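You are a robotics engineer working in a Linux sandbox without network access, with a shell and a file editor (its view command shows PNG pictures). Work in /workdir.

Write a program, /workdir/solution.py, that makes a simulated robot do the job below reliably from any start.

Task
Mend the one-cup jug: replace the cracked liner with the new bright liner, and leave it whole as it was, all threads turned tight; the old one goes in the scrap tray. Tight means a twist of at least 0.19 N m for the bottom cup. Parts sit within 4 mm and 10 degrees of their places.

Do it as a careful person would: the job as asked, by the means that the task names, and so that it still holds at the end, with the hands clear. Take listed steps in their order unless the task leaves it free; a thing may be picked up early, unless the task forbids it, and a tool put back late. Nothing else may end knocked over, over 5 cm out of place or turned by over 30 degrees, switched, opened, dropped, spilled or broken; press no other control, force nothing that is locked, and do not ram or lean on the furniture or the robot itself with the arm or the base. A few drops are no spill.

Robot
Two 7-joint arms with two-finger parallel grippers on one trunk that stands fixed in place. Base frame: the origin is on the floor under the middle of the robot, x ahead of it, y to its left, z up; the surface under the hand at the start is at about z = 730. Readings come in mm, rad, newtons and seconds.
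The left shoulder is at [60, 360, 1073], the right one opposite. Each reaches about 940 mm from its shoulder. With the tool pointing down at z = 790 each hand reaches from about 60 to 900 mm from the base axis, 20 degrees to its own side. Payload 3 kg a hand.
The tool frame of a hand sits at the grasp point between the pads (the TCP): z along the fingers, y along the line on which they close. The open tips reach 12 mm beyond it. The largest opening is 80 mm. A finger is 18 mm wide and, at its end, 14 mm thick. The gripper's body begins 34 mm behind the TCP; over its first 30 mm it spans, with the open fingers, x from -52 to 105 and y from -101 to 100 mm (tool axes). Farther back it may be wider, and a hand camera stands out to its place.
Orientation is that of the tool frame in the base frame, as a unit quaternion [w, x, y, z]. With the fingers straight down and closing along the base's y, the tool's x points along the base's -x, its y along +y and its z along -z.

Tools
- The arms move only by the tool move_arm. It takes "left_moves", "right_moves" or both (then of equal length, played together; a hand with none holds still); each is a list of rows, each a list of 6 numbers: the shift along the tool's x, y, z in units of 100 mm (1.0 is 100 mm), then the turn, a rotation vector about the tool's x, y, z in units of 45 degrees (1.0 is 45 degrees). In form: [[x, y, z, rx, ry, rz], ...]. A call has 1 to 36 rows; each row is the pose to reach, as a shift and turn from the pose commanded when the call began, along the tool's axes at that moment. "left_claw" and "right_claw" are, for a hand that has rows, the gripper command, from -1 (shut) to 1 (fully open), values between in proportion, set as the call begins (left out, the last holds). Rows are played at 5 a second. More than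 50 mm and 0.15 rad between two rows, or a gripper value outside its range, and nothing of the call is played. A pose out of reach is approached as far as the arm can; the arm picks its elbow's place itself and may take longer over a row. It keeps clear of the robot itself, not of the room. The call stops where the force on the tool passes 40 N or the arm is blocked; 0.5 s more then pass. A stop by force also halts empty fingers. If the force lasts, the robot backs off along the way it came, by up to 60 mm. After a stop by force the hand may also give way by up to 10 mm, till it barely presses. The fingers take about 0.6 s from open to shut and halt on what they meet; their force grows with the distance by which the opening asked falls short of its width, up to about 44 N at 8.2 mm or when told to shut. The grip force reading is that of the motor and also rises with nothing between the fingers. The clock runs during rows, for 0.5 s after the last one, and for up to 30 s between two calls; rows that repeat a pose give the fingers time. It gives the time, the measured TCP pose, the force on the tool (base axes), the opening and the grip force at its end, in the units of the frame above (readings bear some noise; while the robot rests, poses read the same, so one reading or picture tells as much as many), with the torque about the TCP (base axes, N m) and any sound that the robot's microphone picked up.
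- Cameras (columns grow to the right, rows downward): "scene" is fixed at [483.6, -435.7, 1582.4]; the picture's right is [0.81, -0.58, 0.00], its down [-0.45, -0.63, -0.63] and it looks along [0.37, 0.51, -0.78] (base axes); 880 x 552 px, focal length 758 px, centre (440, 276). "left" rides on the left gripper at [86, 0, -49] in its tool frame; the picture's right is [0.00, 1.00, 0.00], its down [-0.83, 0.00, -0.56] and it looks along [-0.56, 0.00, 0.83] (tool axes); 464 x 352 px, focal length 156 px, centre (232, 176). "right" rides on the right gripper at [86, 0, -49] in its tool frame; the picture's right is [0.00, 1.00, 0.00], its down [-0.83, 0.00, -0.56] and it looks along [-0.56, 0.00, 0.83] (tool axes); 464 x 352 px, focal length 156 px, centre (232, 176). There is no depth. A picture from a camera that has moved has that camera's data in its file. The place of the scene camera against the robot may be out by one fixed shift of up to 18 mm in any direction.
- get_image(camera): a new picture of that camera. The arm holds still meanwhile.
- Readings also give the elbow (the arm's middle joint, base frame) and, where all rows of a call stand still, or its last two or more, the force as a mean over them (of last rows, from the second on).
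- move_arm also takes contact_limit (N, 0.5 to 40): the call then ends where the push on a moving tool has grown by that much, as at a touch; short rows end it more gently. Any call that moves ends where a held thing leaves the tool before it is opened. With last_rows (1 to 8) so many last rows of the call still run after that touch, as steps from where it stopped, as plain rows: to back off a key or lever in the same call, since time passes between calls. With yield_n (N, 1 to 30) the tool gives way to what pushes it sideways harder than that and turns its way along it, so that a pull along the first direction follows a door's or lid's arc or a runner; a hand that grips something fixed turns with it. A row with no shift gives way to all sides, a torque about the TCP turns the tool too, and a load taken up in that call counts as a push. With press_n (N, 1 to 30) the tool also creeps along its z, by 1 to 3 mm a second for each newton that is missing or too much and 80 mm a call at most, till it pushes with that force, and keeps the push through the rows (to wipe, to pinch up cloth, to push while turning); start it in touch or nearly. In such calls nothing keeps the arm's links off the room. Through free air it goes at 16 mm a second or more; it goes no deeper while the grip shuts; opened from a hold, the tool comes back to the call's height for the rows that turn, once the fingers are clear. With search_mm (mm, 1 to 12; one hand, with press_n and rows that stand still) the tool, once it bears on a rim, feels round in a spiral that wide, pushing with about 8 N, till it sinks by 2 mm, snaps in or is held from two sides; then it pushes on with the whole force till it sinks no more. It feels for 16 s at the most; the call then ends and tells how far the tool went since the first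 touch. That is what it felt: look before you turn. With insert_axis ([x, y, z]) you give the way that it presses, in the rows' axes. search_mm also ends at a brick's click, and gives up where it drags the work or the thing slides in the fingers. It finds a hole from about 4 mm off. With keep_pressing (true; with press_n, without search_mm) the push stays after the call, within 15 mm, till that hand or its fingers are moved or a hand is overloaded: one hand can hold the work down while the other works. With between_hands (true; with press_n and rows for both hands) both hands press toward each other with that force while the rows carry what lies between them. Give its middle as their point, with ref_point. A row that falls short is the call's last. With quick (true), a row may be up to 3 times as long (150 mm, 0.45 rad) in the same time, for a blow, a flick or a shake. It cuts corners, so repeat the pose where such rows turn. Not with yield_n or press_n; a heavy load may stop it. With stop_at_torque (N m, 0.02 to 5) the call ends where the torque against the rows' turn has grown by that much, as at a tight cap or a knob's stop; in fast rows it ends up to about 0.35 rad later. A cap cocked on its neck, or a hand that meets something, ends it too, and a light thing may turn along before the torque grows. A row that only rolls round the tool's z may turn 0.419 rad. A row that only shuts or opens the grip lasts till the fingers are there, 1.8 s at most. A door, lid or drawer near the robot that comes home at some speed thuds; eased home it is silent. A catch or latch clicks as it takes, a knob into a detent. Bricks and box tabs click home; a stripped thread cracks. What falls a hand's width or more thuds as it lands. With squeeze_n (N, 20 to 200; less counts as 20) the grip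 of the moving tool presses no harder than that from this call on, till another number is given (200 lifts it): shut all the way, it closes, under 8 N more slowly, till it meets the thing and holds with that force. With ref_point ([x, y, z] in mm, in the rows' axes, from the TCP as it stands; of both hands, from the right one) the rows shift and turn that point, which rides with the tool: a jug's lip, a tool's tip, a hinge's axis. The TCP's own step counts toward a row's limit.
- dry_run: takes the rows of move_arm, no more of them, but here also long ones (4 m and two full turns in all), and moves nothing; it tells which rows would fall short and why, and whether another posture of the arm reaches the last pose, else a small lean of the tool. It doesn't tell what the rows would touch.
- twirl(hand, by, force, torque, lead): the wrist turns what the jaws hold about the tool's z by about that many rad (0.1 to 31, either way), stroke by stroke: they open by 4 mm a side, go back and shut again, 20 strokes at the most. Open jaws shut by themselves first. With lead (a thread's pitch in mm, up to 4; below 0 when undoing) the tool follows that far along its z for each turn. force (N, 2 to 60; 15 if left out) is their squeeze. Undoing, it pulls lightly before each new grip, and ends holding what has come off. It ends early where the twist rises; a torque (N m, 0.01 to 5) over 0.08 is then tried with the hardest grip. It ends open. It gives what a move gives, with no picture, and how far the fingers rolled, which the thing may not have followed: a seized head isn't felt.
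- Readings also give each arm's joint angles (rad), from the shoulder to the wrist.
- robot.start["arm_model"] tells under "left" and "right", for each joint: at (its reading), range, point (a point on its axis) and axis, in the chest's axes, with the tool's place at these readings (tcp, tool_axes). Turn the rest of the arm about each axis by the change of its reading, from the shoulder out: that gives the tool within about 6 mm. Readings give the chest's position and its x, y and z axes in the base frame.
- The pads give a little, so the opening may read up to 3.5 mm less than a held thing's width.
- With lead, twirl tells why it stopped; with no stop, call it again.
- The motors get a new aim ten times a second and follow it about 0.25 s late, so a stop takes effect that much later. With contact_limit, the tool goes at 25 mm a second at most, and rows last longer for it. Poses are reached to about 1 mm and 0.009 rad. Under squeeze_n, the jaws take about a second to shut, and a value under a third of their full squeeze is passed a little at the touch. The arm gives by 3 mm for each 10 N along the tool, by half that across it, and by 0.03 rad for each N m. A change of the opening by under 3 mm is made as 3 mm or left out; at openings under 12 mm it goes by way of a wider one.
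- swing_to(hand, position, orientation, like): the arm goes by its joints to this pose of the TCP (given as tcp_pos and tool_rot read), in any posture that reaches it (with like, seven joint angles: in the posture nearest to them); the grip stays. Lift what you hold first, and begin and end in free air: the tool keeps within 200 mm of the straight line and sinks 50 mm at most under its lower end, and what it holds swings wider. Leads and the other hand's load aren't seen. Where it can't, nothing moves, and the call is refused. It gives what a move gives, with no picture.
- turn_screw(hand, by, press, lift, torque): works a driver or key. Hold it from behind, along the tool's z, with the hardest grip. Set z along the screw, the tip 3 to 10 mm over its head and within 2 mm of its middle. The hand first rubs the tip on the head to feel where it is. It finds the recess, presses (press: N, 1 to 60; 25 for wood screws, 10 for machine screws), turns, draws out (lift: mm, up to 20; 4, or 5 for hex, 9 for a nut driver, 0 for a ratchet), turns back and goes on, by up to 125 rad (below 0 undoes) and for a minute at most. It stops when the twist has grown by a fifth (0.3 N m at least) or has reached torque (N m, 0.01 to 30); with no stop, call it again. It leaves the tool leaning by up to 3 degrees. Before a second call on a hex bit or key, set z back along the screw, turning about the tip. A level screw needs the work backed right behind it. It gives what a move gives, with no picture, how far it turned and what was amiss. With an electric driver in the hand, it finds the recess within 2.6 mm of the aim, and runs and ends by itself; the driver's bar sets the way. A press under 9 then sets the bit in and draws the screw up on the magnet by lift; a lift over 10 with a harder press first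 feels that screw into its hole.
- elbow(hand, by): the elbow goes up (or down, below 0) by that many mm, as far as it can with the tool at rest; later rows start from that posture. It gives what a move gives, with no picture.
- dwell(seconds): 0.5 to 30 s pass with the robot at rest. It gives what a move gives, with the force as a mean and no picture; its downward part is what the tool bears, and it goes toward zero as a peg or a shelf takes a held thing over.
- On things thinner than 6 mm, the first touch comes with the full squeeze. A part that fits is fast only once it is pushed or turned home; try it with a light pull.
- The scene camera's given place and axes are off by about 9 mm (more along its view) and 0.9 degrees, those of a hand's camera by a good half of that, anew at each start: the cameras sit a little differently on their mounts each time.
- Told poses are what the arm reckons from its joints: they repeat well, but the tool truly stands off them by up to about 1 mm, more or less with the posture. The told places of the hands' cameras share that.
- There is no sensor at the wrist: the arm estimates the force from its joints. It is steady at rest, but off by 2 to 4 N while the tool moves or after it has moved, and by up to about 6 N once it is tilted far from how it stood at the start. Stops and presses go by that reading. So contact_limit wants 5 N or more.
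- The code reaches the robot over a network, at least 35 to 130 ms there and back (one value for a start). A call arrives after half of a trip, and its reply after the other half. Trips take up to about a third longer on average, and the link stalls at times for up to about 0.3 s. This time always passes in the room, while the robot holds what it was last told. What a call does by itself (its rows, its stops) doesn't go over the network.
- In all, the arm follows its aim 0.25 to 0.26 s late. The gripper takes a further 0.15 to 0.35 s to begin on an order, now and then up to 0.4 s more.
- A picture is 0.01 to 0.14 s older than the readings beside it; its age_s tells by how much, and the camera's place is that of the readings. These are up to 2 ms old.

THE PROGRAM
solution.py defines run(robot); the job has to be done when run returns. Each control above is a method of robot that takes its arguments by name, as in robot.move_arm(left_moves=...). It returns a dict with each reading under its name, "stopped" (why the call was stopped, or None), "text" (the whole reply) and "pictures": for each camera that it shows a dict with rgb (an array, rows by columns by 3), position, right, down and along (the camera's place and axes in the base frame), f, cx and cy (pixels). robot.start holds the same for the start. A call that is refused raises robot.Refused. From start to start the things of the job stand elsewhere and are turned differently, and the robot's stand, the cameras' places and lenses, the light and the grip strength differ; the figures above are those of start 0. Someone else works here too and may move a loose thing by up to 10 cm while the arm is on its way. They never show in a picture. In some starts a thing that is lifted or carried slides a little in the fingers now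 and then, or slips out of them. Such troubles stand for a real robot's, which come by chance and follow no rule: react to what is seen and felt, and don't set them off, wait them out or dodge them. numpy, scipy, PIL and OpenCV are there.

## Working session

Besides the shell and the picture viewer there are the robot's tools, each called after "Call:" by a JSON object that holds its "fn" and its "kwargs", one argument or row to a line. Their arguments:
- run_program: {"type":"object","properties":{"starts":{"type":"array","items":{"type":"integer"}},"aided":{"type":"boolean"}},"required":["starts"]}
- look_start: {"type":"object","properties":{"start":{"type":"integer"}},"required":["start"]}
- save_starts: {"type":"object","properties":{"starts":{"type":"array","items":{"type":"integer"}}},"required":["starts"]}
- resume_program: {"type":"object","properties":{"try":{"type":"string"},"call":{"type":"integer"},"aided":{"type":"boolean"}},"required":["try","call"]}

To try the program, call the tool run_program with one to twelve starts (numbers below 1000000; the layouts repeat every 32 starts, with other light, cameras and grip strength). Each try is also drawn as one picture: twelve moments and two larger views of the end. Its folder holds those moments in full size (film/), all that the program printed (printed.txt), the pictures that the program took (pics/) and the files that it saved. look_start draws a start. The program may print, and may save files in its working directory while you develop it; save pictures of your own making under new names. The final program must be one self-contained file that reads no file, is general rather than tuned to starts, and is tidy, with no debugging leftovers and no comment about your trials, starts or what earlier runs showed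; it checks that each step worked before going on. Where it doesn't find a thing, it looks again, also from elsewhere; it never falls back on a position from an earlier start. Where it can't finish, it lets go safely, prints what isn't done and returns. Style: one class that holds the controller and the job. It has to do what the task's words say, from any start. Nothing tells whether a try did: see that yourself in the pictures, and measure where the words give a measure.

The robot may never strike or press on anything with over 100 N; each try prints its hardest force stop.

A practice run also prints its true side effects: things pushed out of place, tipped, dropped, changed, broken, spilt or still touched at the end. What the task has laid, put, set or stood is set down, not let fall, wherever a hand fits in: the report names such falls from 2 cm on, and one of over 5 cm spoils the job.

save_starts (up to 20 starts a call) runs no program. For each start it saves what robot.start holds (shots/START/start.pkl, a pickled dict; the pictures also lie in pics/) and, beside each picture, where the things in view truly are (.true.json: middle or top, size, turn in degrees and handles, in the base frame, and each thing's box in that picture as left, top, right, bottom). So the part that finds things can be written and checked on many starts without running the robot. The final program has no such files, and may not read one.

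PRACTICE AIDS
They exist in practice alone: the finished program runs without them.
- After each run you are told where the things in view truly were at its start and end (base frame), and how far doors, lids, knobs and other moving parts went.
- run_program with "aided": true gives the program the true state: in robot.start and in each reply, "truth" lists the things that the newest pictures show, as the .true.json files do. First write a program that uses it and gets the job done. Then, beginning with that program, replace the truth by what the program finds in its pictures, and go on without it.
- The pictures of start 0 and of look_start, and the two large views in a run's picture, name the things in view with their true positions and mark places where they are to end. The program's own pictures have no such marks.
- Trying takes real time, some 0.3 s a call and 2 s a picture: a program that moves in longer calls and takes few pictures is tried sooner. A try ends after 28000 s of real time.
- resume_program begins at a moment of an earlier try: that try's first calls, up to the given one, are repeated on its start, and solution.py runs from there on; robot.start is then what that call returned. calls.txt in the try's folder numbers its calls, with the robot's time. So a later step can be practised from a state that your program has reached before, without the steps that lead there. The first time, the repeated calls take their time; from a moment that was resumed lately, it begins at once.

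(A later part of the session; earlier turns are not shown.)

```bash
cd /workdir; cat dev/build.sh dev/spy.py dev/lg.sh dev/off.py dev/t7.py dev/show.py; cat dev/c2.py; ls runs | tail -50
```

```text
#!/bin/bash
cd /workdir; cat src/[1-5]0_*.py "$@" > solution.py; python3 -c "import ast;ast.parse(open('/workdir/solution.py').read())"; wc -l solution.py


# ======== development wrapper ========
import pickle, traceback
np.set_printoptions(precision=1, suppress=True, linewidth=200)
TN = {"cup": "bottom cup", "pad": "pressure pad", "cap": "tip cap", "ring": "centring ring", "old liner": "cracked liner", "new liner": "bright liner", "tray": "scrap tray"}
class Proxy:
    def __init__(s, robot):
        s.r = robot; s.start = robot.start; s.Refused = robot.Refused; s.truth = {}; s.seen = set(); s.n = 0; s.note(robot.start)
    def note(s, r):
        for t in r.get("truth") or []: s.truth[t["name"]] = t
        return r
    def move_arm(s, **k): s.n += 1; return s.r.move_arm(**k)
    def swing_to(s, **k): s.n += 1; print('swing', k['hand']); return s.r.swing_to(**k)
    def dry_run(s, **k): s.n += 1; return s.r.dry_run(**k)
    def get_image(s, **k):
        s.n += 1; r = s.note(s.r.get_image(**k)); s.seen = {t["name"] for t in r.get("truth") or []}; s.last = r; return r
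class Spy(JugMender):
    def __init__(s, robot):
        super().__init__(Proxy(robot)); s.db = []; s.f = open("log.txt", "w"); s.stack = []; s.setbacks = 7
    def say(s, *a):
        print(f"{s.state['t']:6.1f} #{s.robot.n:3d} {s.state['left_joint angles'][0]:4.1f} {s.state['right_joint angles'][0]:4.1f}", "  " * len(s.stack), *a, file=s.f, flush=True)
    def err(s, name, centre, rot=None):
        t = s.robot.truth.get(TN[name])
        return "" if not t else f"err {np.array(centre) - t['centre']} truetilt {t['tilt']}" + ("" if TN[name] in s.robot.seen else " (stale)")
    def look(s, hand):
        v = super().look(hand); v["id"] = len(s.db)
        s.db.append(dict(tag="/".join(s.stack), hand=hand, pic=s.robot.last["pictures"][hand], truth={k: dict(t) for k, t in s.robot.truth.items()}, seen=s.robot.seen, pose=s.pose(hand),
                         mount=s.mount[hand].copy(), things=dict(s.things), load=dict(s.load), jug=s.jug))
        return v
    def fit(s, name, views, centre, rot, *a, **k):
        q, c, r = super().fit(name, views, centre, rot, *a, **k)
        if "identify" not in s.stack[-1]: s.say(f"fit {name} {[v['id'] for v in views]} q {q:.2f} {c} moved {c - centre}", s.err(name, c), s.mount[views[0]['hand']][:3] if k.get("tune") else "")
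        return q, c, r
    def play(s, hand, rows, **o):
        try: return super().play(hand, rows, **o)
        finally:
            if s.state["stopped"] or "heard" in s.state: s.say("stop", hand, s.state[hand + "_tcp_pos"], (s.state["stopped"] or "")[:90], s.state.get("heard"), s.state[hand + "_ft_force"])
def traced(name):
    f = getattr(JugMender, name)
    def g(s, *a, **k):
        tag = " ".join([name] + [x for x in a if isinstance(x, str)])
        quiet = name in QUIET
        if not quiet: s.say(">", tag)
        s.stack.append(tag)
        try: r = f(s, *a, **k)
        except Exception as e:
            s.stack.pop(); s.say("!", tag, repr(e)); raise
        s.stack.pop()
        if name == "identify": s.say(tag, [v["id"] for v in a[1]], f"q {r[0]:.2f}", r[1], "axis", r[2][:, 2], s.err(a[0], r[1]))
        elif name.startswith("plan"): s.say(tag, r and (r[0], s.angles(a[0], r[1])))
        elif name == "grip": s.say(tag, s.state[a[0] + "_tcp_pos"], "w", s.state[a[0] + "_width"])
        elif name == "feel": s.say(tag, s.state[a[0] + "_tcp_pos"], "above %.1f" % r)
        elif name == "stroke": s.say(tag, a[0], r, s.state["left_tcp_pos"], "q7", s.state["left_joint angles"][6])
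        elif quiet: s.say(tag, r)
        return r
    setattr(Spy, name, g)
QUIET = "identify plan_grip plan_parking plan_scrapping plan_seating grip feel stroke confirm cup_height seated".split()
for n in QUIET + "locate calibrate gauge pick park set_down hand_over seat find_jug find_tray find_liner unscrew take_off scrap refit assemble tighten recover leave".split(): traced(n)
def run(robot):
    s = Spy(robot)
    try: s.mend()
    except Exception: print(traceback.format_exc()[-700:]); traceback.print_exc(file=s.f)
    finally:
        t = s.robot.truth
        if "one-cup jug" in t and "bottom cup" in t: print("rel yaw", t["bottom cup"]["yaw"] - t["one-cup jug"]["yaw"])
        s.f.close(); pickle.dump(s.db, open("db.pkl", "wb"))
#!/bin/bash
# lg.sh run from to
grep -n "" /workdir/runs/$1/log.txt | grep -v "> gauge\|> set_down\|> park" | sed 's/stopped in row/row/; s/([a-z]* hand): //; s/the force on the tool changed by as much as was asked; the c*/touch/; s/the torque grew by the amount asked; the commanded pose is n*/torque/; s/InterruptedError//; s/array//g; s/  */ /g; s/ None//; s/truetilt/tt/' | awk -F: -v a=${2:-1} -v b=${3:-99999} '$1>=a && $1<=b' | cut -c1-${W:-170}
import pickle,glob,sys,time
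exec("".join(open(f).read() for f in sorted(glob.glob('src/[1-5]0_*.py'))))
np.set_printoptions(precision=2,suppress=True,linewidth=200)
TN = {"cup": "bottom cup", "pad": "pressure pad", "cap": "tip cap", "ring": "centring ring", "old liner": "cracked liner", "new liner": "bright liner", "tray": "scrap tray"}
class Fake:
    start={}
    def get_image(s,camera): return {'pictures':{camera:s.pic}}
def load(run):
    db=pickle.load(open(f'runs/{run}/db.pkl' if '/' not in run else run+'/db.pkl','rb')); return db
def at_view(db,k,m=None):
    d=db[k]; m=m or JugMender(Fake()); m.robot.pic=d['pic']; v=m.look(d['hand']); v['id']=k
    if 'mount' in d: m.mount[d['hand']]=d['mount'].copy(); m.things=dict(d['things']); m.jug=d['jug']; m.load=dict(d['load'])
    return m,v
def T(d,name): return np.array(d['truth'][TN[name]]['centre'],float)
def crop(m,view,c,half=40,sc=4,name=None,pose=None,mask=False,text=''):
    u=m.project(view,c); x0,y0=(u-half).astype(int).clip(0,[464-2*half,352-2*half])
    rgb=view['rgb'][y0:y0+2*half,x0:x0+2*half]
    im=cv2.resize((rgb*100).clip(0,255).astype(np.uint8),None,fx=sc,fy=sc,interpolation=cv2.INTER_CUBIC)
    if mask is not False:
        k=m.coloured(name,view['rgb']) if mask is True else mask
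        k=cv2.resize(k[y0:y0+2*half,x0:x0+2*half].astype(np.uint8),None,fx=sc,fy=sc,interpolation=cv2.INTER_NEAREST)
        cv2.drawContours(im,cv2.findContours(k,cv2.RETR_LIST,cv2.CHAIN_APPROX_NONE)[0],-1,(255,0,255),1)
    if pose is not None:
        P=m.project(view,pose[0]+SHAPE[name]@pose[1].T); H=P[ConvexHull(P,qhull_options='QJ').vertices]
        cv2.polylines(im,[(((H-[x0,y0]+.5)*sc-.5)*16).astype(np.int32)],True,(0,255,0),1,cv2.LINE_AA,4)
    cv2.putText(im,text,(2,12),0,0.4,(255,255,0)); return im
def save(ims,cols,f='/tmp/m.png'):
    ims=list(ims)
    while len(ims)%cols: ims.append(ims[0]*0)
    cv2.imwrite(f,np.vstack([np.hstack(ims[i:i+cols]) for i in range(0,len(ims),cols)])[...,::-1])
exec(open('dev/off.py').read())
for r in sorted(glob.glob('runs/03[56]_*')):
    db=load(r); K=[k for k,d in enumerate(db) if d['tag']=='scrap/locate old liner']; s=r[5:]
    for k in K[1:8:2]:
        m,v=at_view(db,k); v0=at_view(db,k-1)[1]; m.tumbled['old liner']=[]; t=time.time()
        q,c,R=m.identify('old liner',[v0,v]); a=np.radians(db[k]['truth']['cracked liner']['yaw'])
        s+=f" | {q:.2f} {(c-T(db[k],'old liner')).round()} {np.degrees(np.arcsin(R[:,2]@[np.cos(a),np.sin(a),0])):.0f} {R[2,2]:.1f} {time.time()-t:.1f}s"
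    print(s)
db=load('028_start1')
for n,K in (('old liner',(2,3,4,5)),('new liner',(7,8,9,10))):
  for a,b in itertools.combinations(K,2):
    m,v=at_view(db,a); v0=at_view(db,b)[1]; m.tumbled[n]=[]; m.jug=np.array([708,30,0.]); m.things['tray']=np.array([738,-228,747.]),UPRIGHT
    q,c,R=m.identify(n,[v0,v]); print(n,a,b,f'{q:.2f}',c-T(db[a],n),R[:,2])
import pickle,sys,numpy as np,cv2
from PIL import Image
# show.py out scale cols crop run:tag[:k] ...
out,sc,cols=sys.argv[1],float(sys.argv[2]),int(sys.argv[3]); x0,y0,x1,y1=map(int,sys.argv[4].split(',')); ims=[];C={}
for a in sys.argv[5:]:
    r,tag,*k=a.split(':'); db=C.setdefault(r,None) or pickle.load(open(f'runs/{r}/db.pkl','rb')); C[r]=db
    L=[(i,d) for i,d in enumerate(db) if d['tag']==tag or str(i)==tag]
    if k: L=[L[int(j)] for j in k[0].split(',')]
    for i,d in L:
        im=cv2.resize(np.ascontiguousarray(d['pic']['rgb'][y0:y1,x0:x1]),None,fx=sc,fy=sc,interpolation=cv2.INTER_CUBIC); cv2.putText(im,f'{r} {i} {d["tag"]}',(2,10),0,0.35,(255,255,0)); ims.append(im)
while len(ims)%cols: ims.append(ims[0]*0)
Image.fromarray(np.vstack([np.hstack(ims[i:i+cols]) for i in range(0,len(ims),cols)])).save(out)
def mend(s):
    def cup():
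        s.look("left"); s.db.pop(); c = s.robot.truth["bottom cup"]; return np.array(c["centre"], float), c["yaw"]
    s.jaws("left", 80); s.move("left", s.pose("left")[0] - 10 * Z)
    rng = np.random.default_rng(0); c, y = cup()
    for z, sq in ((775, 30), (769, 30), (779, 30), (775, 20)):
        out = ""
        for k in range(20):
            yaw = y + 68 + rng.uniform(-15, 15) * (k > 0)
            s.move("left", at(c, z), tool(wrap(yaw)))
            s.jaws("left", 0, squeeze_n=sq); p, r = s.pose("left"); w = s.state["left_width"]
            s.play("left", [[0, 0, -0.1, 0, 0, 0], [0, 0, -0.25, 0, 0, 0], [0, 0, -0.1, 0, 0, 0], [0, 0, -0.03, 0, 0, 0], [0, 0, 0.01, 0, 0, 0]])
            s.jaws("left", 80); c, y2 = cup(); d = (c - p) @ r[:, 1]; out += f" {d:.0f}"
            if abs(d) > 4:
                s.move("left", at(p, 764.5)); s.move("left", at(p, 780)); c, y2 = cup(); out += f"[{c[2]:.0f} {yaw - y:.0f}]"
            y = y2
        print(z, sq, w, out)
Spy.mend = mend
025_start9
026_start6
027_start1
028_start1
029_start2
030_start0
030_start12
030_start13
030_start14
030_start16
030_start19
030_start22
030_start24
030_start3
030_start5
030_start7
030_start9
031_start25
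031_start27
031_start28
031_start29
031_start30
031_start31
031_start34
031_start40
032_start1
032_start2
032_start4
033_start2
034_start2
035_start1
035_start2
035_start4
036_start0
036_start12
036_start14
036_start16
036_start19
036_start22
036_start28
036_start3
036_start31
036_start5
036_start7
036_start9
037_start9
038_start9
039_start9
040_start9
041_start9
```

```bash
cd /workdir; dev/build.sh dev/spy.py
```

```text
1067 solution.py
```

Call:
{"fn": "run_program", "kwargs": {
  "starts": [9,31,19,28,7,8,30,25,10,11],
  "aided": true
}}

```text
start 9: the program ran to its end; ended at 434 s after 267 calls; force stops 0; side effects: none; picture: runs/042_start9/film.png
truly, at the start (base frame, mm): one-cup jug middle [758.0, 60.0, 802.0], turned -90.0 degrees; bright liner middle [829.0, 299.0, 799.0], turned -83.0 degrees; bottom cup middle [758.0, 80.0, 885.0], turned -90.0 degrees; scrap top [647.0, -170.0, 734.0], turned -121.0 degrees; scrap tray middle [647.0, -170.0, 747.0], turned -121.0 degrees
truly, at the end (base frame, mm): one-cup jug middle [759.0, 59.0, 802.0], turned -90.0 degrees; bottom cup middle [759.0, 79.0, 885.0], turned -89.0 degrees; cracked liner middle [642.0, -165.0, 758.0], turned -32.0 degrees; scrap tray middle [647.0, -170.0, 747.0], turned -121.0 degrees; pump bellows middle [708.0, 525.0, 744.0], turned -90.0 degrees
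The jug is mended.
rel yaw 1.0

start 31: the program ran to its end; ended at 566 s after 392 calls; force stops 0; side effects: none; picture: runs/042_start31/film.png
truly, at the start (base frame, mm): one-cup jug middle [808.0, 110.0, 802.0], turned -90.0 degrees; bright liner middle [708.0, 73.0, 799.0], turned -150.0 degrees; bottom cup middle [808.0, 130.0, 885.0], turned -90.0 degrees; scrap top [814.0, -113.0, 734.0], turned -121.0 degrees; scrap tray middle [814.0, -113.0, 747.0], turned -121.0 degrees
truly, at the end (base frame, mm): one-cup jug middle [817.0, 112.0, 802.0], turned -63.0 degrees; bright liner middle [809.0, 130.0, 823.0], turned -150.0 degrees; centring ring middle [580.0, -109.0, 735.0], turned 155.0 degrees; tip cap middle [597.0, 115.0, 736.0], turned -63.0 degrees; bottom cup middle [659.0, 206.0, 764.0], turned 120.0 degrees; cracked liner middle [808.0, -113.0, 758.0], turned -29.0 degrees
Setback: the ring is not on its seat.
Setback: the fingers did not close on the ring.
Setback: the fingers did not close on the ring.
Setback: the ring is not where it was.
Setback: the fingers did not close on the ring.
Stopped: the fingers did not close on the ring. Not done: put the jug together, tighten the cup.
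rel yaw 183.0

start 19: the program ran to its end; ended at 450 s after 267 calls; force stops 0; side effects: none; picture: runs/042_start19/film.png
truly, at the start (base frame, mm): one-cup jug middle [708.0, 9.0, 802.0], turned -90.0 degrees; bright liner middle [791.0, 33.0, 799.0], turned -41.0 degrees; bottom cup middle [708.0, 30.0, 885.0], turned -90.0 degrees; scrap top [585.0, -233.0, 734.0], turned -95.0 degrees; scrap tray middle [585.0, -233.0, 747.0], turned -95.0 degrees
truly, at the end (base frame, mm): one-cup jug middle [709.0, 9.0, 802.0], turned -89.0 degrees; bottom cup middle [709.0, 29.0, 885.0], turned -87.0 degrees; cracked liner middle [590.0, -233.0, 758.0], turned -5.0 degrees; scrap top [585.0, -233.0, 734.0], turned -95.0 degrees; scrap tray middle [585.0, -233.0, 747.0], turned -95.0 degrees; pump bellows middle [658.0, 475.0, 744.0], turned -90.0 degrees; pump spring middle [733.0, 470.0, 743.0], turned -90.0 degrees
The jug is mended.
rel yaw 2.0

start 28: the program ran to its end; ended at 418 s after 263 calls; force stops 0; side effects: none; picture: runs/042_start28/film.png
truly, at the start (base frame, mm): one-cup jug middle [758.0, 60.0, 802.0], turned -90.0 degrees; bright liner middle [855.0, 246.0, 799.0], turned 99.0 degrees; bottom cup middle [758.0, 80.0, 885.0], turned -90.0 degrees; scrap top [816.0, -189.0, 734.0], turned -105.0 degrees; pump bellows middle [708.0, 525.0, 744.0], turned -90.0 degrees; pump spring middle [783.0, 520.0, 743.0], turned -90.0 degrees
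truly, at the end (base frame, mm): one-cup jug middle [759.0, 59.0, 802.0], turned -89.0 degrees; bottom cup middle [759.0, 79.0, 885.0], turned -87.0 degrees; cracked liner middle [822.0, -192.0, 758.0], turned -14.0 degrees; scrap top [811.0, -187.0, 734.0], turned -105.0 degrees; pump bellows middle [708.0, 525.0, 744.0], turned -90.0 degrees
The jug is mended.
rel yaw 2.0

start 7: the program ran to its end; ended at 415 s after 263 calls; force stops 0; side effects: none; picture: runs/042_start7/film.png
truly, at the start (base frame, mm): one-cup jug middle [758.0, 10.0, 802.0], turned -90.0 degrees; bright liner middle [788.0, 198.0, 799.0], turned -34.0 degrees; bottom cup middle [758.0, 30.0, 885.0], turned -90.0 degrees; scrap top [804.0, -252.0, 734.0], turned -120.0 degrees; pump bellows middle [708.0, 475.0, 744.0], turned -90.0 degrees; pump spring middle [783.0, 470.0, 743.0], turned -90.0 degrees; leaflet middle [1009.0, -8.0, 973.0], turned -90.0 degrees
truly, at the end (base frame, mm): one-cup jug middle [759.0, 9.0, 802.0], turned -89.0 degrees; bottom cup middle [758.0, 30.0, 885.0], turned -87.0 degrees; cracked liner middle [803.0, -249.0, 758.0], turned -29.0 degrees; scrap top [804.0, -252.0, 734.0], turned -120.0 degrees; pump bellows middle [708.0, 475.0, 744.0], turned -90.0 degrees
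The jug is mended.
rel yaw 2.0

start 8: the program ran to its end; ended at 425 s after 263 calls; force stops 0; side effects: none; picture: runs/042_start8/film.png
truly, at the start (base frame, mm): one-cup jug middle [708.0, 60.0, 802.0], turned -90.0 degrees; bright liner middle [722.0, 255.0, 799.0], turned -106.0 degrees; bottom cup middle [708.0, 80.0, 885.0], turned -90.0 degrees; scrap top [774.0, -150.0, 734.0], turned -76.0 degrees; scrap tray middle [774.0, -150.0, 747.0], turned -76.0 degrees
truly, at the end (base frame, mm): one-cup jug middle [708.0, 58.0, 802.0], turned -89.0 degrees; bottom cup middle [708.0, 79.0, 885.0], turned -88.0 degrees; cracked liner middle [781.0, -146.0, 758.0], turned 13.0 degrees; scrap top [770.0, -151.0, 734.0], turned -76.0 degrees
The jug is mended.
rel yaw 1.0

start 30: the program ran to its end; ended at 425 s after 268 calls; force stops 0; side effects: none; picture: runs/042_start30/film.png
truly, at the start (base frame, mm): one-cup jug middle [708.0, 110.0, 802.0], turned -90.0 degrees; bright liner middle [766.0, 282.0, 799.0], turned 176.0 degrees; bottom cup middle [708.0, 130.0, 885.0], turned -90.0 degrees; scrap top [785.0, -137.0, 734.0], turned -64.0 degrees
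truly, at the end (base frame, mm): one-cup jug middle [709.0, 109.0, 802.0], turned -90.0 degrees; bottom cup middle [709.0, 130.0, 885.0], turned -94.0 degrees; cracked liner middle [797.0, -132.0, 758.0], turned 26.0 degrees; scrap top [780.0, -139.0, 734.0], turned -64.0 degrees
The jug is mended.
rel yaw -4.0

start 25: the program ran to its end; ended at 466 s after 279 calls; force stops 0; side effects: none; picture: runs/042_start25/film.png
truly, at the start (base frame, mm): one-cup jug middle [708.0, 10.0, 802.0], turned -90.0 degrees; bright liner middle [812.0, 47.0, 799.0], turned -57.0 degrees; bottom cup middle [708.0, 30.0, 885.0], turned -90.0 degrees; scrap top [562.0, -104.0, 734.0], turned -76.0 degrees; scrap tray middle [562.0, -104.0, 747.0], turned -76.0 degrees; leaflet middle [975.0, -24.0, 973.0], turned -89.0 degrees; pump bellows middle [658.0, 475.0, 744.0], turned -90.0 degrees; pump spring middle [733.0, 470.0, 743.0], turned -90.0 degrees
truly, at the end (base frame, mm): one-cup jug middle [708.0, 9.0, 802.0], turned -90.0 degrees; bottom cup middle [708.0, 29.0, 885.0], turned -88.0 degrees; cracked liner middle [574.0, -103.0, 758.0], turned 12.0 degrees; scrap top [562.0, -104.0, 734.0], turned -76.0 degrees; pump bellows middle [658.0, 475.0, 744.0], turned -90.0 degrees; scrap tray middle [562.0, -104.0, 747.0], turned -76.0 degrees; pump spring middle [733.0, 470.0, 743.0], turned -90.0 degrees
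The jug is mended.
rel yaw 2.0

start 10: the program ran to its end; ended at 411 s after 257 calls; force stops 0; side effects: none; picture: runs/042_start10/film.png
truly, at the start (base frame, mm): one-cup jug middle [708.0, 110.0, 802.0], turned -90.0 degrees; bright liner middle [725.0, 274.0, 799.0], turned -92.0 degrees; bottom cup middle [708.0, 130.0, 885.0], turned -90.0 degrees; scrap top [664.0, -108.0, 734.0], turned -108.0 degrees; scrap tray middle [664.0, -108.0, 747.0], turned -108.0 degrees; pump bellows middle [658.0, 575.0, 744.0], turned -90.0 degrees
truly, at the end (base frame, mm): one-cup jug middle [708.0, 109.0, 802.0], turned -89.0 degrees; bottom cup middle [708.0, 129.0, 885.0], turned -88.0 degrees; cracked liner middle [657.0, -103.0, 758.0], turned -18.0 degrees; pump bellows middle [658.0, 575.0, 744.0], turned -90.0 degrees; scrap tray middle [664.0, -108.0, 747.0], turned -108.0 degrees
The jug is mended.
rel yaw 1.0

start 11: the program ran to its end; ended at 417 s after 255 calls; force stops 0; side effects: none; picture: runs/042_start11/film.png
truly, at the start (base frame, mm): one-cup jug middle [708.0, 110.0, 802.0], turned -90.0 degrees; bright liner middle [665.0, 284.0, 799.0], turned -60.0 degrees; bottom cup middle [708.0, 130.0, 885.0], turned -90.0 degrees; scrap top [715.0, -97.0, 734.0], turned -96.0 degrees; scrap tray middle [715.0, -97.0, 747.0], turned -96.0 degrees
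truly, at the end (base frame, mm): one-cup jug middle [709.0, 109.0, 802.0], turned -90.0 degrees; bottom cup middle [709.0, 130.0, 885.0], turned -87.0 degrees; cracked liner middle [716.0, -100.0, 758.0], turned -5.0 degrees; scrap top [715.0, -97.0, 734.0], turned -96.0 degrees
The jug is mended.
rel yaw 3.0
```

```bash
cd /workdir; wc -l runs/042_start31/log.txt; dev/lg.sh 042_start31 55 190
```

```text
254 runs/042_start31/log.txt
56: 155.9 # 99 -0.1 -0.1 stop left [718.8, 280.5, 744.2] row 10 touch [-0.3, 2.0, 0.8]
57: 155.9 # 99 -0.1 -0.1 feel left [718.8, 280.5, 744.2] above 5.0
58: 158.8 #101 -0.1 -0.1 > take_off cap
59: 158.8 #101 -0.1 -0.1 > pick cap
60: 158.8 #102 -0.1 -0.1 plan_grip left cap (([807.9, 130.2, 897.5]), ([ 0., -0., 0.]))
61: 163.0 #105 0.2 -0.1 fit cap [25] q 0.93 [808. 129.5 890. ] moved [ 0.1 -0.7 0. ] err [-0. -0.5 0. ] tt 0 
62: 163.0 #105 0.2 -0.1 confirm left cap True
63: 165.9 #107 0.2 -0.1 feel left [807.7, 129.9, 898.4] above 0.9
64: 167.5 #108 0.2 -0.1 grip left cap [807.7, 129.9, 898.4] w 13.2
66: 167.5 #109 0.2 -0.1 plan_parking left (([597.6, 115.2, 744.9]), ([ 0., -0., 0.]))
68: 171.9 #112 0.1 -0.1 fit cap [26] q 0.51 [598.6 114.9 914.3] moved [0. 0. 1.3] err [-0.4 -0.1 1.3] tt 0 
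70: 177.2 #114 0.2 -0.1 stop left [597.3, 114.9, 744.4] row 11 touch [-0.6, 0.9, -0.3]
71: 177.2 #114 0.2 -0.1 feel left [597.3, 114.9, 744.4] above 4.8
72: 180.0 #116 0.2 -0.1 > scrap
73: 180.0 #116 0.2 -0.1 > pick old liner left
74: 180.0 #117 0.2 -0.1 plan_grip left old liner (([807.9, 130.2, 885.5]), ([ 0., -0., 0.]))
75: 184.1 #120 0.2 -0.1 confirm left old liner True
76: 187.1 #122 0.2 -0.1 feel left [808.0, 130.5, 885.5] above 0.0
77: 193.1 #123 0.2 -0.1 grip left old liner [807.9, 130.3, 885.7] w 49.6
78: 193.1 #123 0.2 -0.1 > hand_over
79: 205.3 #126 0.3 0.1 stop right [516.1, -193.7, 996.1] thud [1.1, -0.3, -0.2]
80: 210.8 #130 0.3 0.3 grip right old liner [520.4, -39.6, 989.7] w 46.8
81: 216.8 #134 0.0 0.3 plan_scrapping right (([ 813.8, -113.5, 758. ]), ([-2.6, -4.3, 58.8]))
82: 222.6 #137 0.0 0.6 fit tray [28] q 0.50 [ 812.9 -114. 747.5] moved [-0.8 -0.5 0. ] err [-1.1 -1. 0.5] tt 0 
83: 222.6 #137 0.0 0.6 confirm right tray True
85: 228.5 #139 0.0 0.5 stop right [814.4, -113.4, 759.0] row 11 touchNone [0.9, -0.9, 2.7]
86: 228.5 #139 0.0 0.5 feel right [814.4, -113.4, 759.0] above 5.0
87: 231.3 #141 0.0 0.5 > locate old liner
88: 241.8 #147 0.5 0.8 identify old liner [29, 30] q 0.84 [ 809.6 -116. 759.3] axis [0.5 0.9 0. ] err [ 1.6 -3. 1.3] tt 90
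89: 241.8 #147 0.5 0.8 > assemble
90: 241.8 #147 0.5 0.8 > refit new liner
91: 241.8 #147 0.5 0.8 > locate new liner
92: 245.9 #151 0.3 0.8 identify new liner [31, 32] q 0.54 [706.2 73.1 799. ] axis [0. 0. 1.] err [-1.8 0.1 0. ] tt 0
93: 245.9 #151 0.3 0.8 > pick new liner
94: 245.9 #152 0.3 0.8 plan_grip left new liner (([706.2, 73.1, 852.5]), ([ 0., -0., 0.]))
95: 249.0 #155 0.3 0.8 confirm left new liner True
96: 252.4 #157 0.3 0.8 feel left [708.5, 73.6, 852.9] above 0.4
97: 254.0 #158 0.3 0.8 grip left new liner [708.4, 73.6, 852.9] w 46.0
98: 254.0 #158 0.3 0.8 > seat left
99: 254.0 #159 0.3 0.8 plan_seating left (([808.6, 130.2, 885.5]), ([ 0., -0., 0.]))
101: 258.8 #163 0.2 0.8 plan_seating left (([808.6, 130.2, 885.5]), ([ 0., -0., 0.]))
102: 260.2 #164 0.2 0.8 feel left [808.8, 130.3, 1020.7] above 0.2
103: 268.1 #165 0.2 0.8 feel left [808.4, 129.8, 910.1] above -0.4
104: 269.1 #166 0.2 0.8 feel left [808.2, 130.1, 910.3] above 0.2
105: 271.9 #167 0.2 0.8 feel left [808.2, 130.2, 884.6] above -0.9
106: 276.0 #171 0.2 0.8 confirm left new liner True
107: 276.0 #171 0.2 0.8 seated new liner True
108: 277.2 #173 0.2 0.8 fit ring [36] q 0.00 [807.9 130.2 867.5] moved [0. 0. 0.] err [289.9 169.2 132.5] tt 180 
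109: 277.2 #173 0.2 0.8 ! confirm left ring ('the ring is not where it was')
110: 277.2 #173 0.2 0.8 seated ring False
111: 277.2 #173 0.2 0.8 ! assemble ('the ring is not on its seat')
112: 277.2 #173 0.2 0.8 > recover
113: 277.2 #173 0.2 0.8 > locate ring
114: 280.8 #177 0.2 0.8 identify ring [37, 38] q 0.00 [0. 0. 0.] axis [0. 0. 1.] err [-518. 39. -735.] tt 180
115: 284.1 #181 0.2 0.8 identify ring [39, 40] q 0.00 [0. 0. 0.] axis [0. 0. 1.] err [-518. 39. -735.] tt 180
116: 288.1 #185 0.0 0.8 identify ring [41, 42] q 0.00 [0. 0. 0.] axis [0. 0. 1.] err [-518. 39. -735.] tt 180
117: 292.2 #189 0.5 0.8 identify ring [43, 44] q 0.00 [0. 0. 0.] axis [0. 0. 1.] err [-518. 39. -735.] tt 180
118: 296.3 #193 0.3 0.8 identify ring [45, 46] q 0.82 [515.3 -39. 740.4] axis [ 0. -0.2 1. ] err [-2.7 -0. 5.4] tt 180
119: 299.6 #197 0.4 0.8 identify ring [47, 48] q 0.85 [516.4 -38.4 741.6] axis [-0. -0.3 0.9] err [-1.6 0.6 6.6] tt 180
120: 299.6 #197 0.4 0.8 > locate tray
121: 308.5 #202 0.1 0.5 identify tray [49, 50] q 0.81 [ 813.9 -113.1 747.5] axis [0. 0. 1.] err [-0.1 -0.1 0.5] tt 0
122: 308.5 #202 0.1 0.5 > locate cup
123: 316.1 #207 0.2 0.8 identify cup [51, 52] q 0.93 [657.4 205.9 764.2] axis [0. 0. 1.] err [-1.6 -0.1 0.2] tt 0
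124: 316.1 #207 0.2 0.8 > locate pad
125: 319.5 #211 0.1 0.8 identify pad [53, 54] q 0.89 [717.6 280.5 738. ] axis [0. 0. 1.] err [-1.4 0.5 0. ] tt 0
126: 319.5 #211 0.1 0.8 > locate cap
127: 323.0 #215 0.3 0.8 identify cap [55, 56] q 0.93 [596.2 115.1 736. ] axis [0. 0. 1.] err [-0.8 0.1 0. ] tt 0
128: 323.0 #215 0.3 0.8 > assemble
129: 325.2 #217 0.3 0.8 confirm left new liner True
130: 325.2 #217 0.3 0.8 seated new liner True
131: 325.2 #217 0.3 0.8 > refit ring
132: 325.2 #217 0.3 0.8 > pick ring
133: 325.2 #218 0.3 0.8 plan_grip left ring (([516.4, -38.4, 749.6]), ([ -0. , 0. , -90.6]))
134: 330.4 #221 0.4 0.8 identify ring [47, 48, 58] q 0.85 [517.8 -39.6 735.5] axis [0. 0. 1.] err [-0.2 -0.6 0.5] tt 180
135: 330.4 #221 0.4 0.8 confirm left ring False
136: 330.4 #222 0.4 0.8 plan_grip left ring (([517.8, -39.6, 743.5]), ([ 0., -0., 0.]))
137: 337.9 #226 0.6 0.8 identify ring [47, 48, 59] q 0.78 [516.9 -39.2 738.1] axis [0. 0. 1.] err [-1.1 -0.2 3.1] tt 180
138: 337.9 #226 0.6 0.8 confirm left ring True
139: 341.2 #228 0.6 0.8 feel left [517.4, -39.2, 745.7] above -0.4
140: 345.1 #230 0.6 0.8 grip left ring [517.8, -39.1, 746.6] w 78.0
141: 350.4 #233 0.6 0.8 grip left ring [516.3, -39.2, 747.2] w 78.0
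142: 350.4 #233 0.6 0.8 ! pick ring ('the fingers did not close on the ring')
143: 350.4 #233 0.6 0.8 ! refit ring ('the fingers did not close on the ring')
144: 350.4 #233 0.6 0.8 ! assemble ('the fingers did not close on the ring')
145: 350.4 #233 0.6 0.8 > recover
146: 350.4 #233 0.6 0.8 > locate ring
147: 355.5 #238 0.5 0.8 identify ring [60, 61] q 0.84 [516.9 -39.3 741.1] axis [-0. -0.3 0.9] err [-1.1 0.7 6.1] tt 180
148: 355.5 #238 0.5 0.8 > locate tray
149: 364.0 #243 0.2 0.5 identify tray [62, 63] q 0.81 [ 814. -113.1 747.5] axis [0. 0. 1.] err [ 0. -0.1 0.5] tt 0
150: 364.0 #243 0.2 0.5 > locate cup
151: 371.5 #248 0.3 0.9 identify cup [64, 65] q 0.92 [657.1 205.8 764.2] axis [0. 0. 1.] err [-1.9 -0.2 0.2] tt 0
152: 371.5 #248 0.3 0.9 > locate pad
153: 375.1 #252 0.2 0.9 identify pad [66, 67] q 0.89 [717.5 280.5 738. ] axis [0. 0. 1.] err [-1.5 0.5 0. ] tt 0
154: 375.1 #252 0.2 0.9 > locate cap
155: 378.6 #256 0.4 0.9 identify cap [68, 69] q 0.93 [596.1 115. 736. ] axis [0. 0. 1.] err [-0.9 0. 0. ] tt 0
156: 378.6 #256 0.4 0.9 > assemble
157: 380.7 #258 0.3 0.9 confirm left new liner True
158: 380.7 #258 0.3 0.9 seated new liner True
159: 380.7 #258 0.3 0.9 > refit ring
160: 380.7 #258 0.3 0.9 > pick ring
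161: 380.7 #259 0.3 0.9 plan_grip left ring (([516.9, -39.3, 749.1]), ([ -0. , 0. , -91.7]))
162: 386.0 #262 0.4 0.9 identify ring [60, 61, 71] q 0.85 [518. -40.4 735.5] axis [0. 0. 1.] err [-0. -0.4 0.5] tt 180
163: 386.0 #262 0.4 0.9 confirm left ring False
164: 386.0 #263 0.4 0.9 plan_grip left ring (([518. , -40.4, 743.5]), ([ 0., -0., 0.]))
165: 393.5 #267 0.6 0.9 identify ring [60, 61, 72] q 0.80 [517.5 -39.9 737.7] axis [0. 0. 1.] err [-0.5 0.1 2.7] tt 180
166: 393.5 #267 0.6 0.9 confirm left ring True
167: 396.9 #269 0.6 0.9 feel left [517.6, -39.9, 745.7] above 0.0
168: 401.4 #271 0.6 0.9 grip left ring [517.4, -39.6, 745.8] w 77.6
169: 406.4 #274 0.6 0.9 grip left ring [517.6, -40.0, 746.8] w 78.0
170: 406.4 #274 0.6 0.9 ! pick ring ('the fingers did not close on the ring')
171: 406.4 #274 0.6 0.9 ! refit ring ('the fingers did not close on the ring')
172: 406.4 #274 0.6 0.9 ! assemble ('the fingers did not close on the ring')
173: 406.4 #274 0.6 0.9 > recover
174: 406.4 #274 0.6 0.9 > locate ring
175: 411.4 #279 0.5 0.9 identify ring [73, 74] q 0.85 [517.2 -39.9 741.2] axis [-0. -0.3 0.9] err [-0.8 0.1 6.2] tt 180
176: 411.4 #279 0.5 0.9 > locate tray
177: 419.9 #284 0.2 0.6 identify tray [75, 76] q 0.81 [ 814. -113.2 747.5] axis [0. 0. 1.] err [-0. -0.2 0.5] tt 0
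178: 419.9 #284 0.2 0.6 > locate cup
179: 427.3 #289 0.3 1.0 identify cup [77, 78] q 0.89 [657.4 205.7 764.2] axis [0. 0. 1.] err [-1.6 -0.3 0.2] tt 0
180: 427.3 #289 0.3 1.0 > locate pad
181: 431.0 #293 0.2 1.0 identify pad [79, 80] q 0.88 [717.5 280.2 738. ] axis [0. 0. 1.] err [-1.5 0.2 0. ] tt 0
182: 431.0 #293 0.2 1.0 > locate cap
183: 434.5 #297 0.4 1.0 identify cap [81, 82] q 0.94 [596.2 115.2 736. ] axis [0. 0. 1.] err [-0.8 0.2 0. ] tt 0
184: 434.5 #297 0.4 1.0 > assemble
185: 436.6 #299 0.3 1.0 confirm left new liner True
186: 436.6 #299 0.3 1.0 seated new liner True
187: 436.6 #299 0.3 1.0 > refit ring
188: 436.6 #299 0.3 1.0 > pick ring
189: 436.6 #300 0.3 1.0 plan_grip left ring (([517.2, -39.9, 749.2]), ([ -0. , 0. , -93.4]))
190: 441.9 #303 0.5 1.0 identify ring [73, 74, 84] q 0.59 [517.8 -39.6 735.5] axis [0. 0. 1.] err [-19.2 21.4 -0.5] tt 179
```

View /workdir/runs/042_start31/film.png

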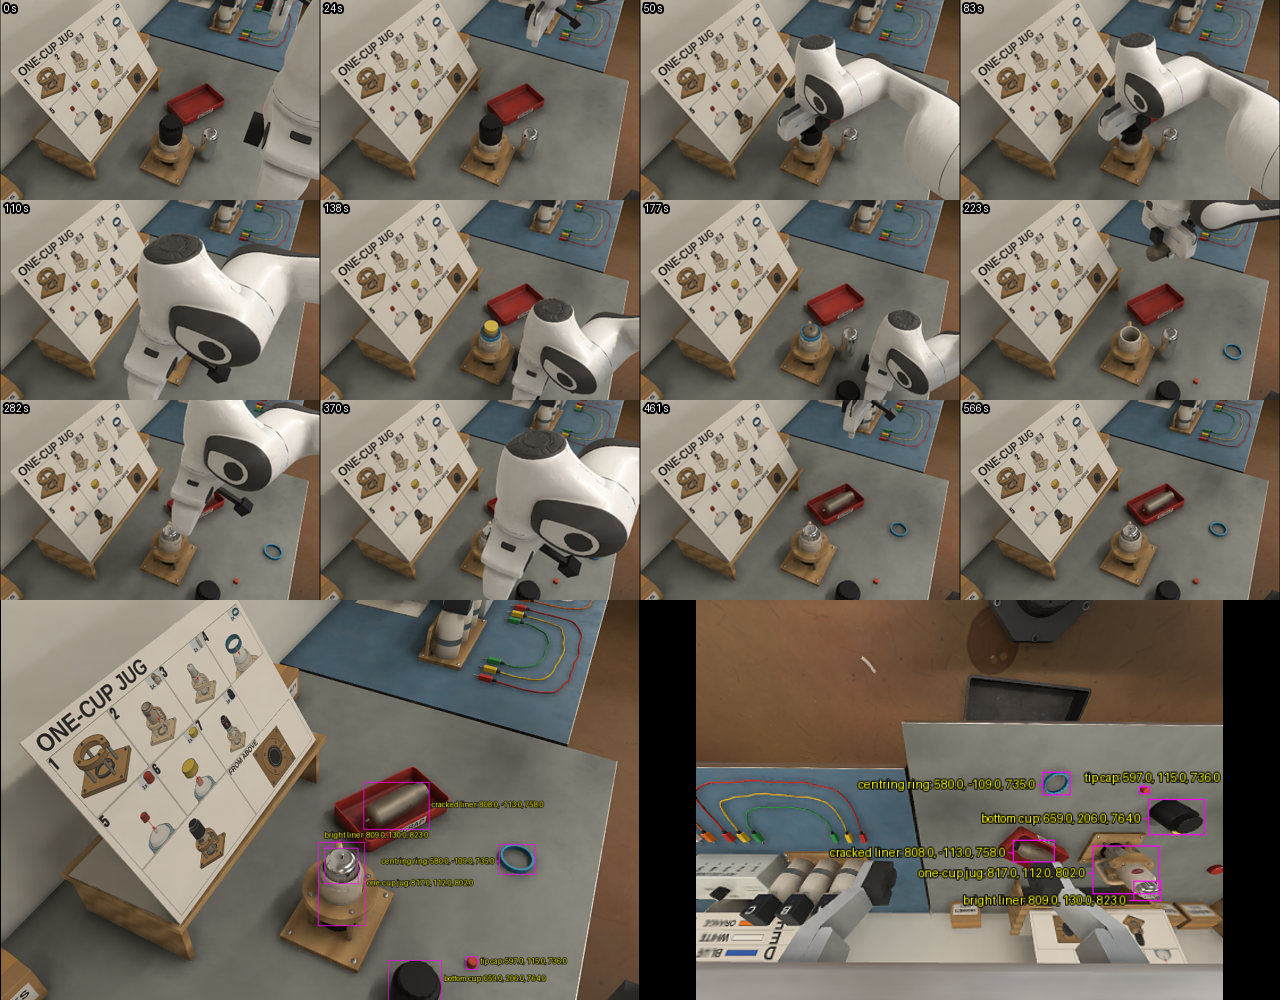

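```bash
cd /workdir; ls runs/042_start31 runs/042_start31/film; sed -n '120,126p;227,234p' runs/042_start31/calls.txt | cut -c1-400; grep -h "grip left old liner\|grip left new liner" runs/04[2]_*/log.txt runs/036_*/log.txt runs/03[0-1]_*/log.txt | awk '{$1=$2=$3=$4=""; print}' | sed 's/^ *//' | grep old | sort | awk '{print}' | cut -c1-100
```

```text
runs/042_start31:
calls.txt
db.pkl
film
film.png
log.txt
pics
printed.txt
solution.py

runs/042_start31/film:
00_0s.png
01_24s.png
02_50s.png
03_83s.png
04_110s.png
05_138s.png
06_177s.png
07_223s.png
08_282s.png
09_370s.png
10_461s.png
11_566s.png
120 184.1 s get_image
121 185.2 s move_arm
122 187.1 s move_arm
123 193.1 s move_arm
124 195.5 s move_arm
125 199.7 s move_arm
126 205.3 s move_arm
227 339.4 s move_arm
228 341.2 s move_arm
229 343.1 s move_arm
230 345.1 s move_arm
231 346.1 s move_arm
232 348.6 s move_arm
233 350.4 s move_arm
234 352.2 s move_arm
! grip left old liner InterruptedError('the fingers did not close on the old liner')
grip left old liner [706.7, 30.0, 886.8] w 43.7
grip left old liner [706.9, 129.4, 884.9] w 67.2
grip left old liner [707.0, 30.3, 885.5] w 44.5
grip left old liner [707.1, 130.3, 885.4] w 44.0
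grip left old liner [707.2, 29.9, 885.2] w 67.3
grip left old liner [707.5, 129.4, 886.7] w 44.0
grip left old liner [707.6, 29.1, 887.8] w 43.2
grip left old liner [707.6, 30.1, 885.6] w 44.5
grip left old liner [707.9, 29.0, 884.4] w 67.4
grip left old liner [708.1, 129.3, 885.9] w 44.4
grip left old liner [708.1, 130.5, 884.9] w 44.6
grip left old liner [708.5, 81.2, 885.7] w 44.7
grip left old liner [757.0, 80.5, 885.8] w 44.3
grip left old liner [757.5, 30.6, 885.7] w 44.5
grip left old liner [757.5, 79.5, 885.8] w 44.5
grip left old liner [757.8, 80.2, 885.6] w 44.1
grip left old liner [757.9, 80.0, 885.6] w 44.4
grip left old liner [758.0, 79.4, 885.6] w 44.2
grip left old liner [758.2, 30.4, 885.6] w 44.5
grip left old liner [758.7, 80.5, 886.0] w 44.0
grip left old liner [758.9, 80.8, 886.2] w 43.9
grip left old liner [758.9, 81.3, 886.0] w 44.3
grip left old liner [807.9, 130.3, 885.7] w 49.6
grip left old liner [808.6, 130.3, 886.0] w 49.2
grip left old liner [808.6, 132.1, 885.6] w 44.1
plan_grip left old liner (array([706.9, 29.6, 885.5]), array([ 0., -0., 0.]))
plan_grip left old liner (array([707. , 29.7, 885.5]), array([ 0., -0., 0.]))
plan_grip left old liner (array([707.2, 129.6, 885.5]), array([ 0., -0., 0.]))
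plan_grip left old liner (array([707.2, 130.5, 885.5]), array([ 0., -0., 0.]))
plan_grip left old liner (array([707.4, 29.1, 885.5]), array([ 0., -0., 0.]))
plan_grip left old liner (array([707.4, 30.3, 885.5]), array([ 0., -0., 0.]))
plan_grip left old liner (array([708. , 130.6, 885.5]), array([ 0., -0., 0.]))
plan_grip left old liner (array([708.2, 80.8, 885.5]), array([ 0., -0., 0.]))
plan_grip left old liner (array([708.6, 129.5, 885.5]), array([ 0., -0., 0.]))
plan_grip left old liner (array([757.3, 80.3, 885.5]), array([ 0., -0., 0.]))
plan_grip left old liner (array([757.5, 80.2, 885.5]), array([ 0., -0., 0.]))
plan_grip left old liner (array([757.6, 30.6, 885.5]), array([ 0., -0., 0.]))
plan_grip left old liner (array([757.6, 80.2, 885.5]), array([ 0., -0., 0.]))
plan_grip left old liner (array([757.7, 30.3, 885.5]), array([ 0., -0., 0.]))
plan_grip left old liner (array([757.8, 79.9, 885.5]), array([ 0., -0., 0.]))
plan_grip left old liner (array([757.8, 79.9, 885.5]), array([ 0., -0., 0.]))
plan_grip left old liner (array([758. , 79.9, 885.5]), array([ 0., -0., 0.]))
plan_grip left old liner (array([758.6, 80.8, 885.5]), array([ 0., -0., 0.]))
plan_grip left old liner (array([758.8, 80.9, 885.5]), array([ 0., -0., 0.]))
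plan_grip left old liner (array([807.8, 132. , 885.5]), array([ 0., -0., 0.]))
plan_grip left old liner (array([807.9, 130.2, 885.5]), array([ 0., -0., 0.]))
plan_grip left old liner (array([807.9, 130.3, 885.5]), array([ 0., -0., 0.]))
plan_grip left old liner (array([807.9, 130.3, 885.5]), array([ 0., -0., 0.]))
```

```bash
cd /workdir; python3 dev/show.py /tmp/m.png 2 3 100,100,364,352 042_start31:27 042_start31:36 042_start31:58 042_start31:59 042_start31:28 042_start31:72
```

```text
(no output)
```

View /tmp/m.png

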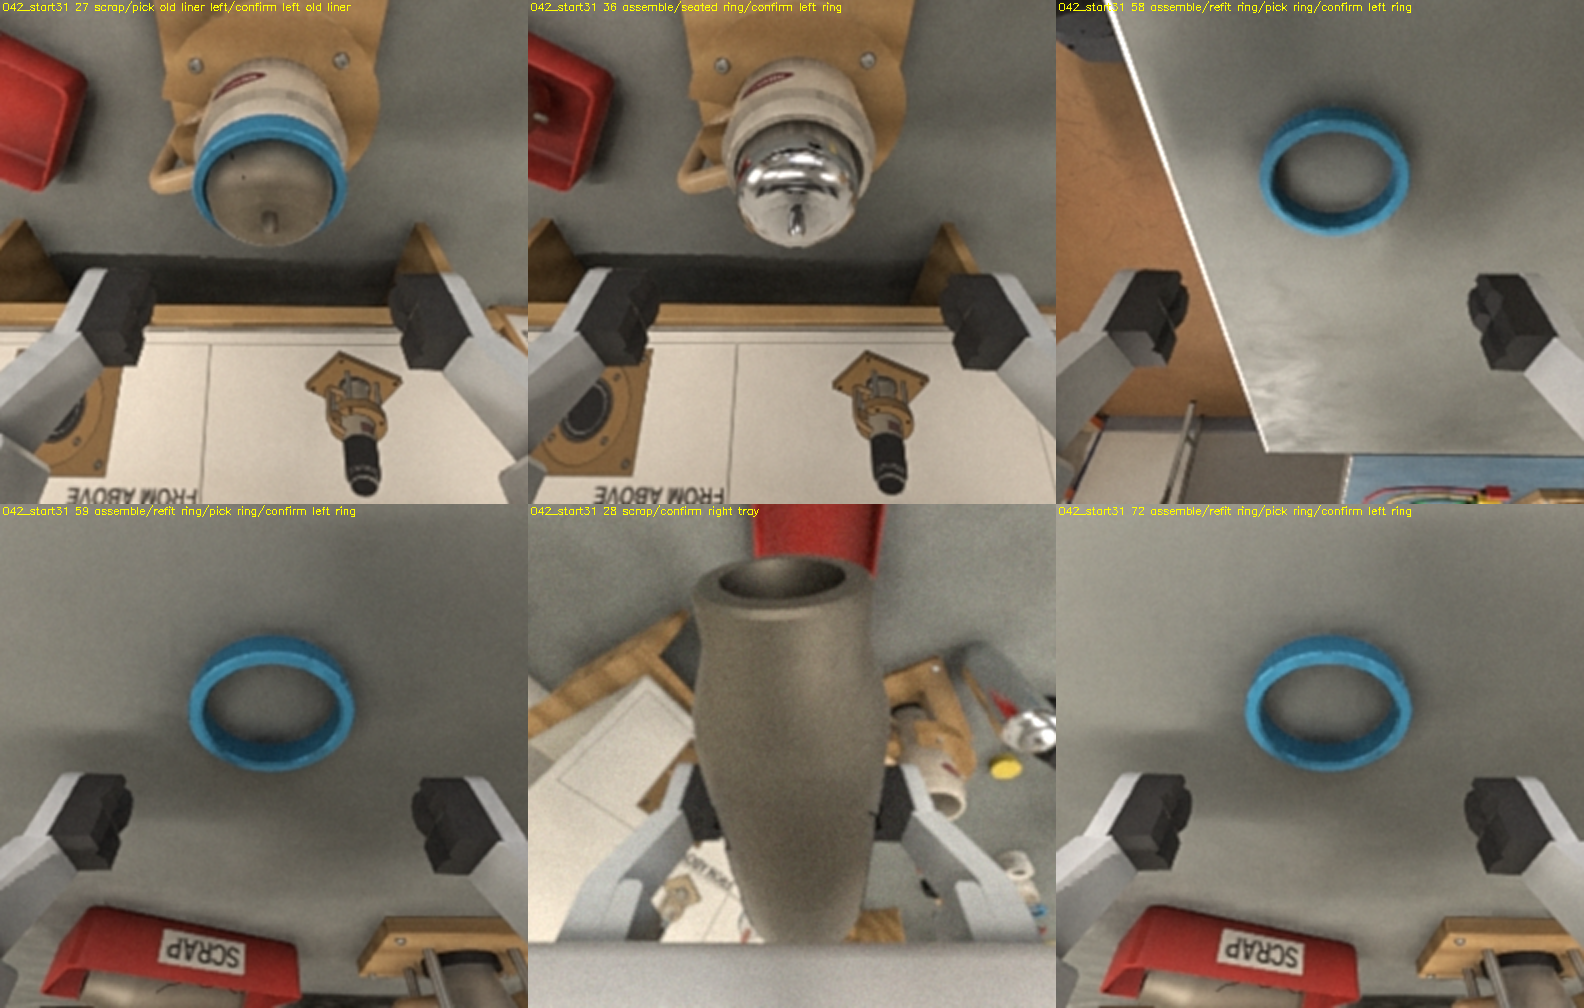

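```bash
cd /workdir; cat dev/c1.py; grep -n -i "ring" dev/e*.py | head -20; cat runs/042_start31/calls.txt | sed -n '1,3p'; cat start0/*.txt 2>/dev/null | head -5
```

```text
def mend(s):
    s.attempt(s.find_jug); s.attempt(s.find_tray)
    s.stack.append("search"); s.stereo("left", s.jug + [-120, 120, 0]); s.stack.pop()
    if "bright liner" not in s.robot.truth: s.robot.get_image(camera="scene")
    c = np.array(s.robot.truth["bright liner"]["centre"], float); s.things["new liner"] = c, UPRIGHT
    s.stack.append("nadir"); s.stereo("left", c + np.r_[np.random.uniform(-6, 6, 2), 0]); s.stack.pop()
    c = np.array(s.robot.truth["bright liner"]["centre"], float); s.things["new liner"] = c, UPRIGHT
    p = s.plan_grip("left", "new liner")
    if p: s.stack.append("near"); s.travel("left", at(p[0], 898), p[1], 67); s.look("left"); s.stack.pop()
    print(p and s.angles("left", p[1]), s.setbacks)
Spy.mend = mend
dev/e10.py:31:            if take(875,76,'centring ring',path): put([400,100],743,76); break
dev/e11.py:15:    b.go(h,[*J,1012],DOWN,step=10); st('up',h,'cracked','centring')
dev/e11.py:27:    b.go(h,[*c,1015],DOWN,step=10); st('up',h,'bright'); b.fine(h,[*J,1012],DOWN,step=20); st('over',h,'bright','centring')
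dev/e11.py:28:    b.go(h,[*J,960],DOWN,step=5,contact_limit=8); st('in',h,'bright','centring')
dev/e11.py:29:    b.go(h,[*J,884],DOWN,step=5,contact_limit=8); st('in',h,'bright','centring')
dev/e11.py:30:    b.grip(h,60); st('rel',h,'bright','centring'); b.go(h,[*J,920],DOWN);  st('rel',h,'bright','centring')
dev/e12.py:11:        R=rz(-a)@DOWN; b.go(h,[*J,930],R); exact([*J,886],R,step=10); exact([*J,886],R); b.grip(h,0,n=2,squeeze_n=20); st('centre',h,'bright','centring'); b.grip(h,60); b.go(h,[*J,930],R)
dev/e12.py:12:    st('centred',h,'bright','centring')
dev/e13.py:18:    b.go(h,[*J,915],DOWN);b.go(h,[*J,895],DOWN,step=1,contact_limit=5); b.grip(h,55); b.go(h,[*J,930],DOWN); st('pad on',h,'pressure pad','tip cap','bright liner','centring ring')
dev/e13.py:21:    b.go(h,[*J,915],DOWN,step=2,contact_limit=6); st('cup down',h,'bottom cup','centring ring')
dev/e14.py:8:    b.fine(h,[706,29.5,945],DOWN); b.go(h,[706,29.5,934],DOWN,step=1,contact_limit=6); st('a',h,'bottom cup','centring ring')
dev/e14.py:9:    b.go(h,[707.3,30,932],DOWN,step=1,contact_limit=6); st('b',h,'bottom cup','centring ring')
dev/e14.py:10:    b.go(h,[707.3,30,915],DOWN,step=1,contact_limit=6); st('c',h,'bottom cup','centring ring')
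dev/e3.py:8:    b.fine(h,[757,79,930],DOWN,claw=0.4); b.pic(h); b.T('pad','ring','cracked')
dev/e3.py:11:    b.go(h,[757,79,905],DOWN,step=1,hold=2); b.pic(h); b.T('pad','ring','cracked','tip')
dev/e3.py:12:    b.go(h,[757,79,940],DOWN,step=5,hold=2); b.pic(h); b.pic('scene'); b.T('pad','ring','cracked','tip')
dev/e4.py:13:    b.go(h,[757,79,904],DOWN,step=1,hold=2); b.T('ring','cracked','tip')
dev/e4.py:14:    b.go(h,[757,79,940],DOWN,step=5,hold=2); b.pic(h); b.T('ring','cracked','tip')
dev/e4.py:23:    b.go(h,[757,79,884],DOWN,step=1,hold=2); b.pic(h);b.T('ring','cracked','tip')
dev/e4.py:24:    b.go(h,[757,79,940],DOWN,step=5,hold=2); b.pic(h); b.pic('scene'); b.T('ring','cracked','tip')
1 2.0 s move_arm
2 4.4 s move_arm
3 4.5 s get_image
```

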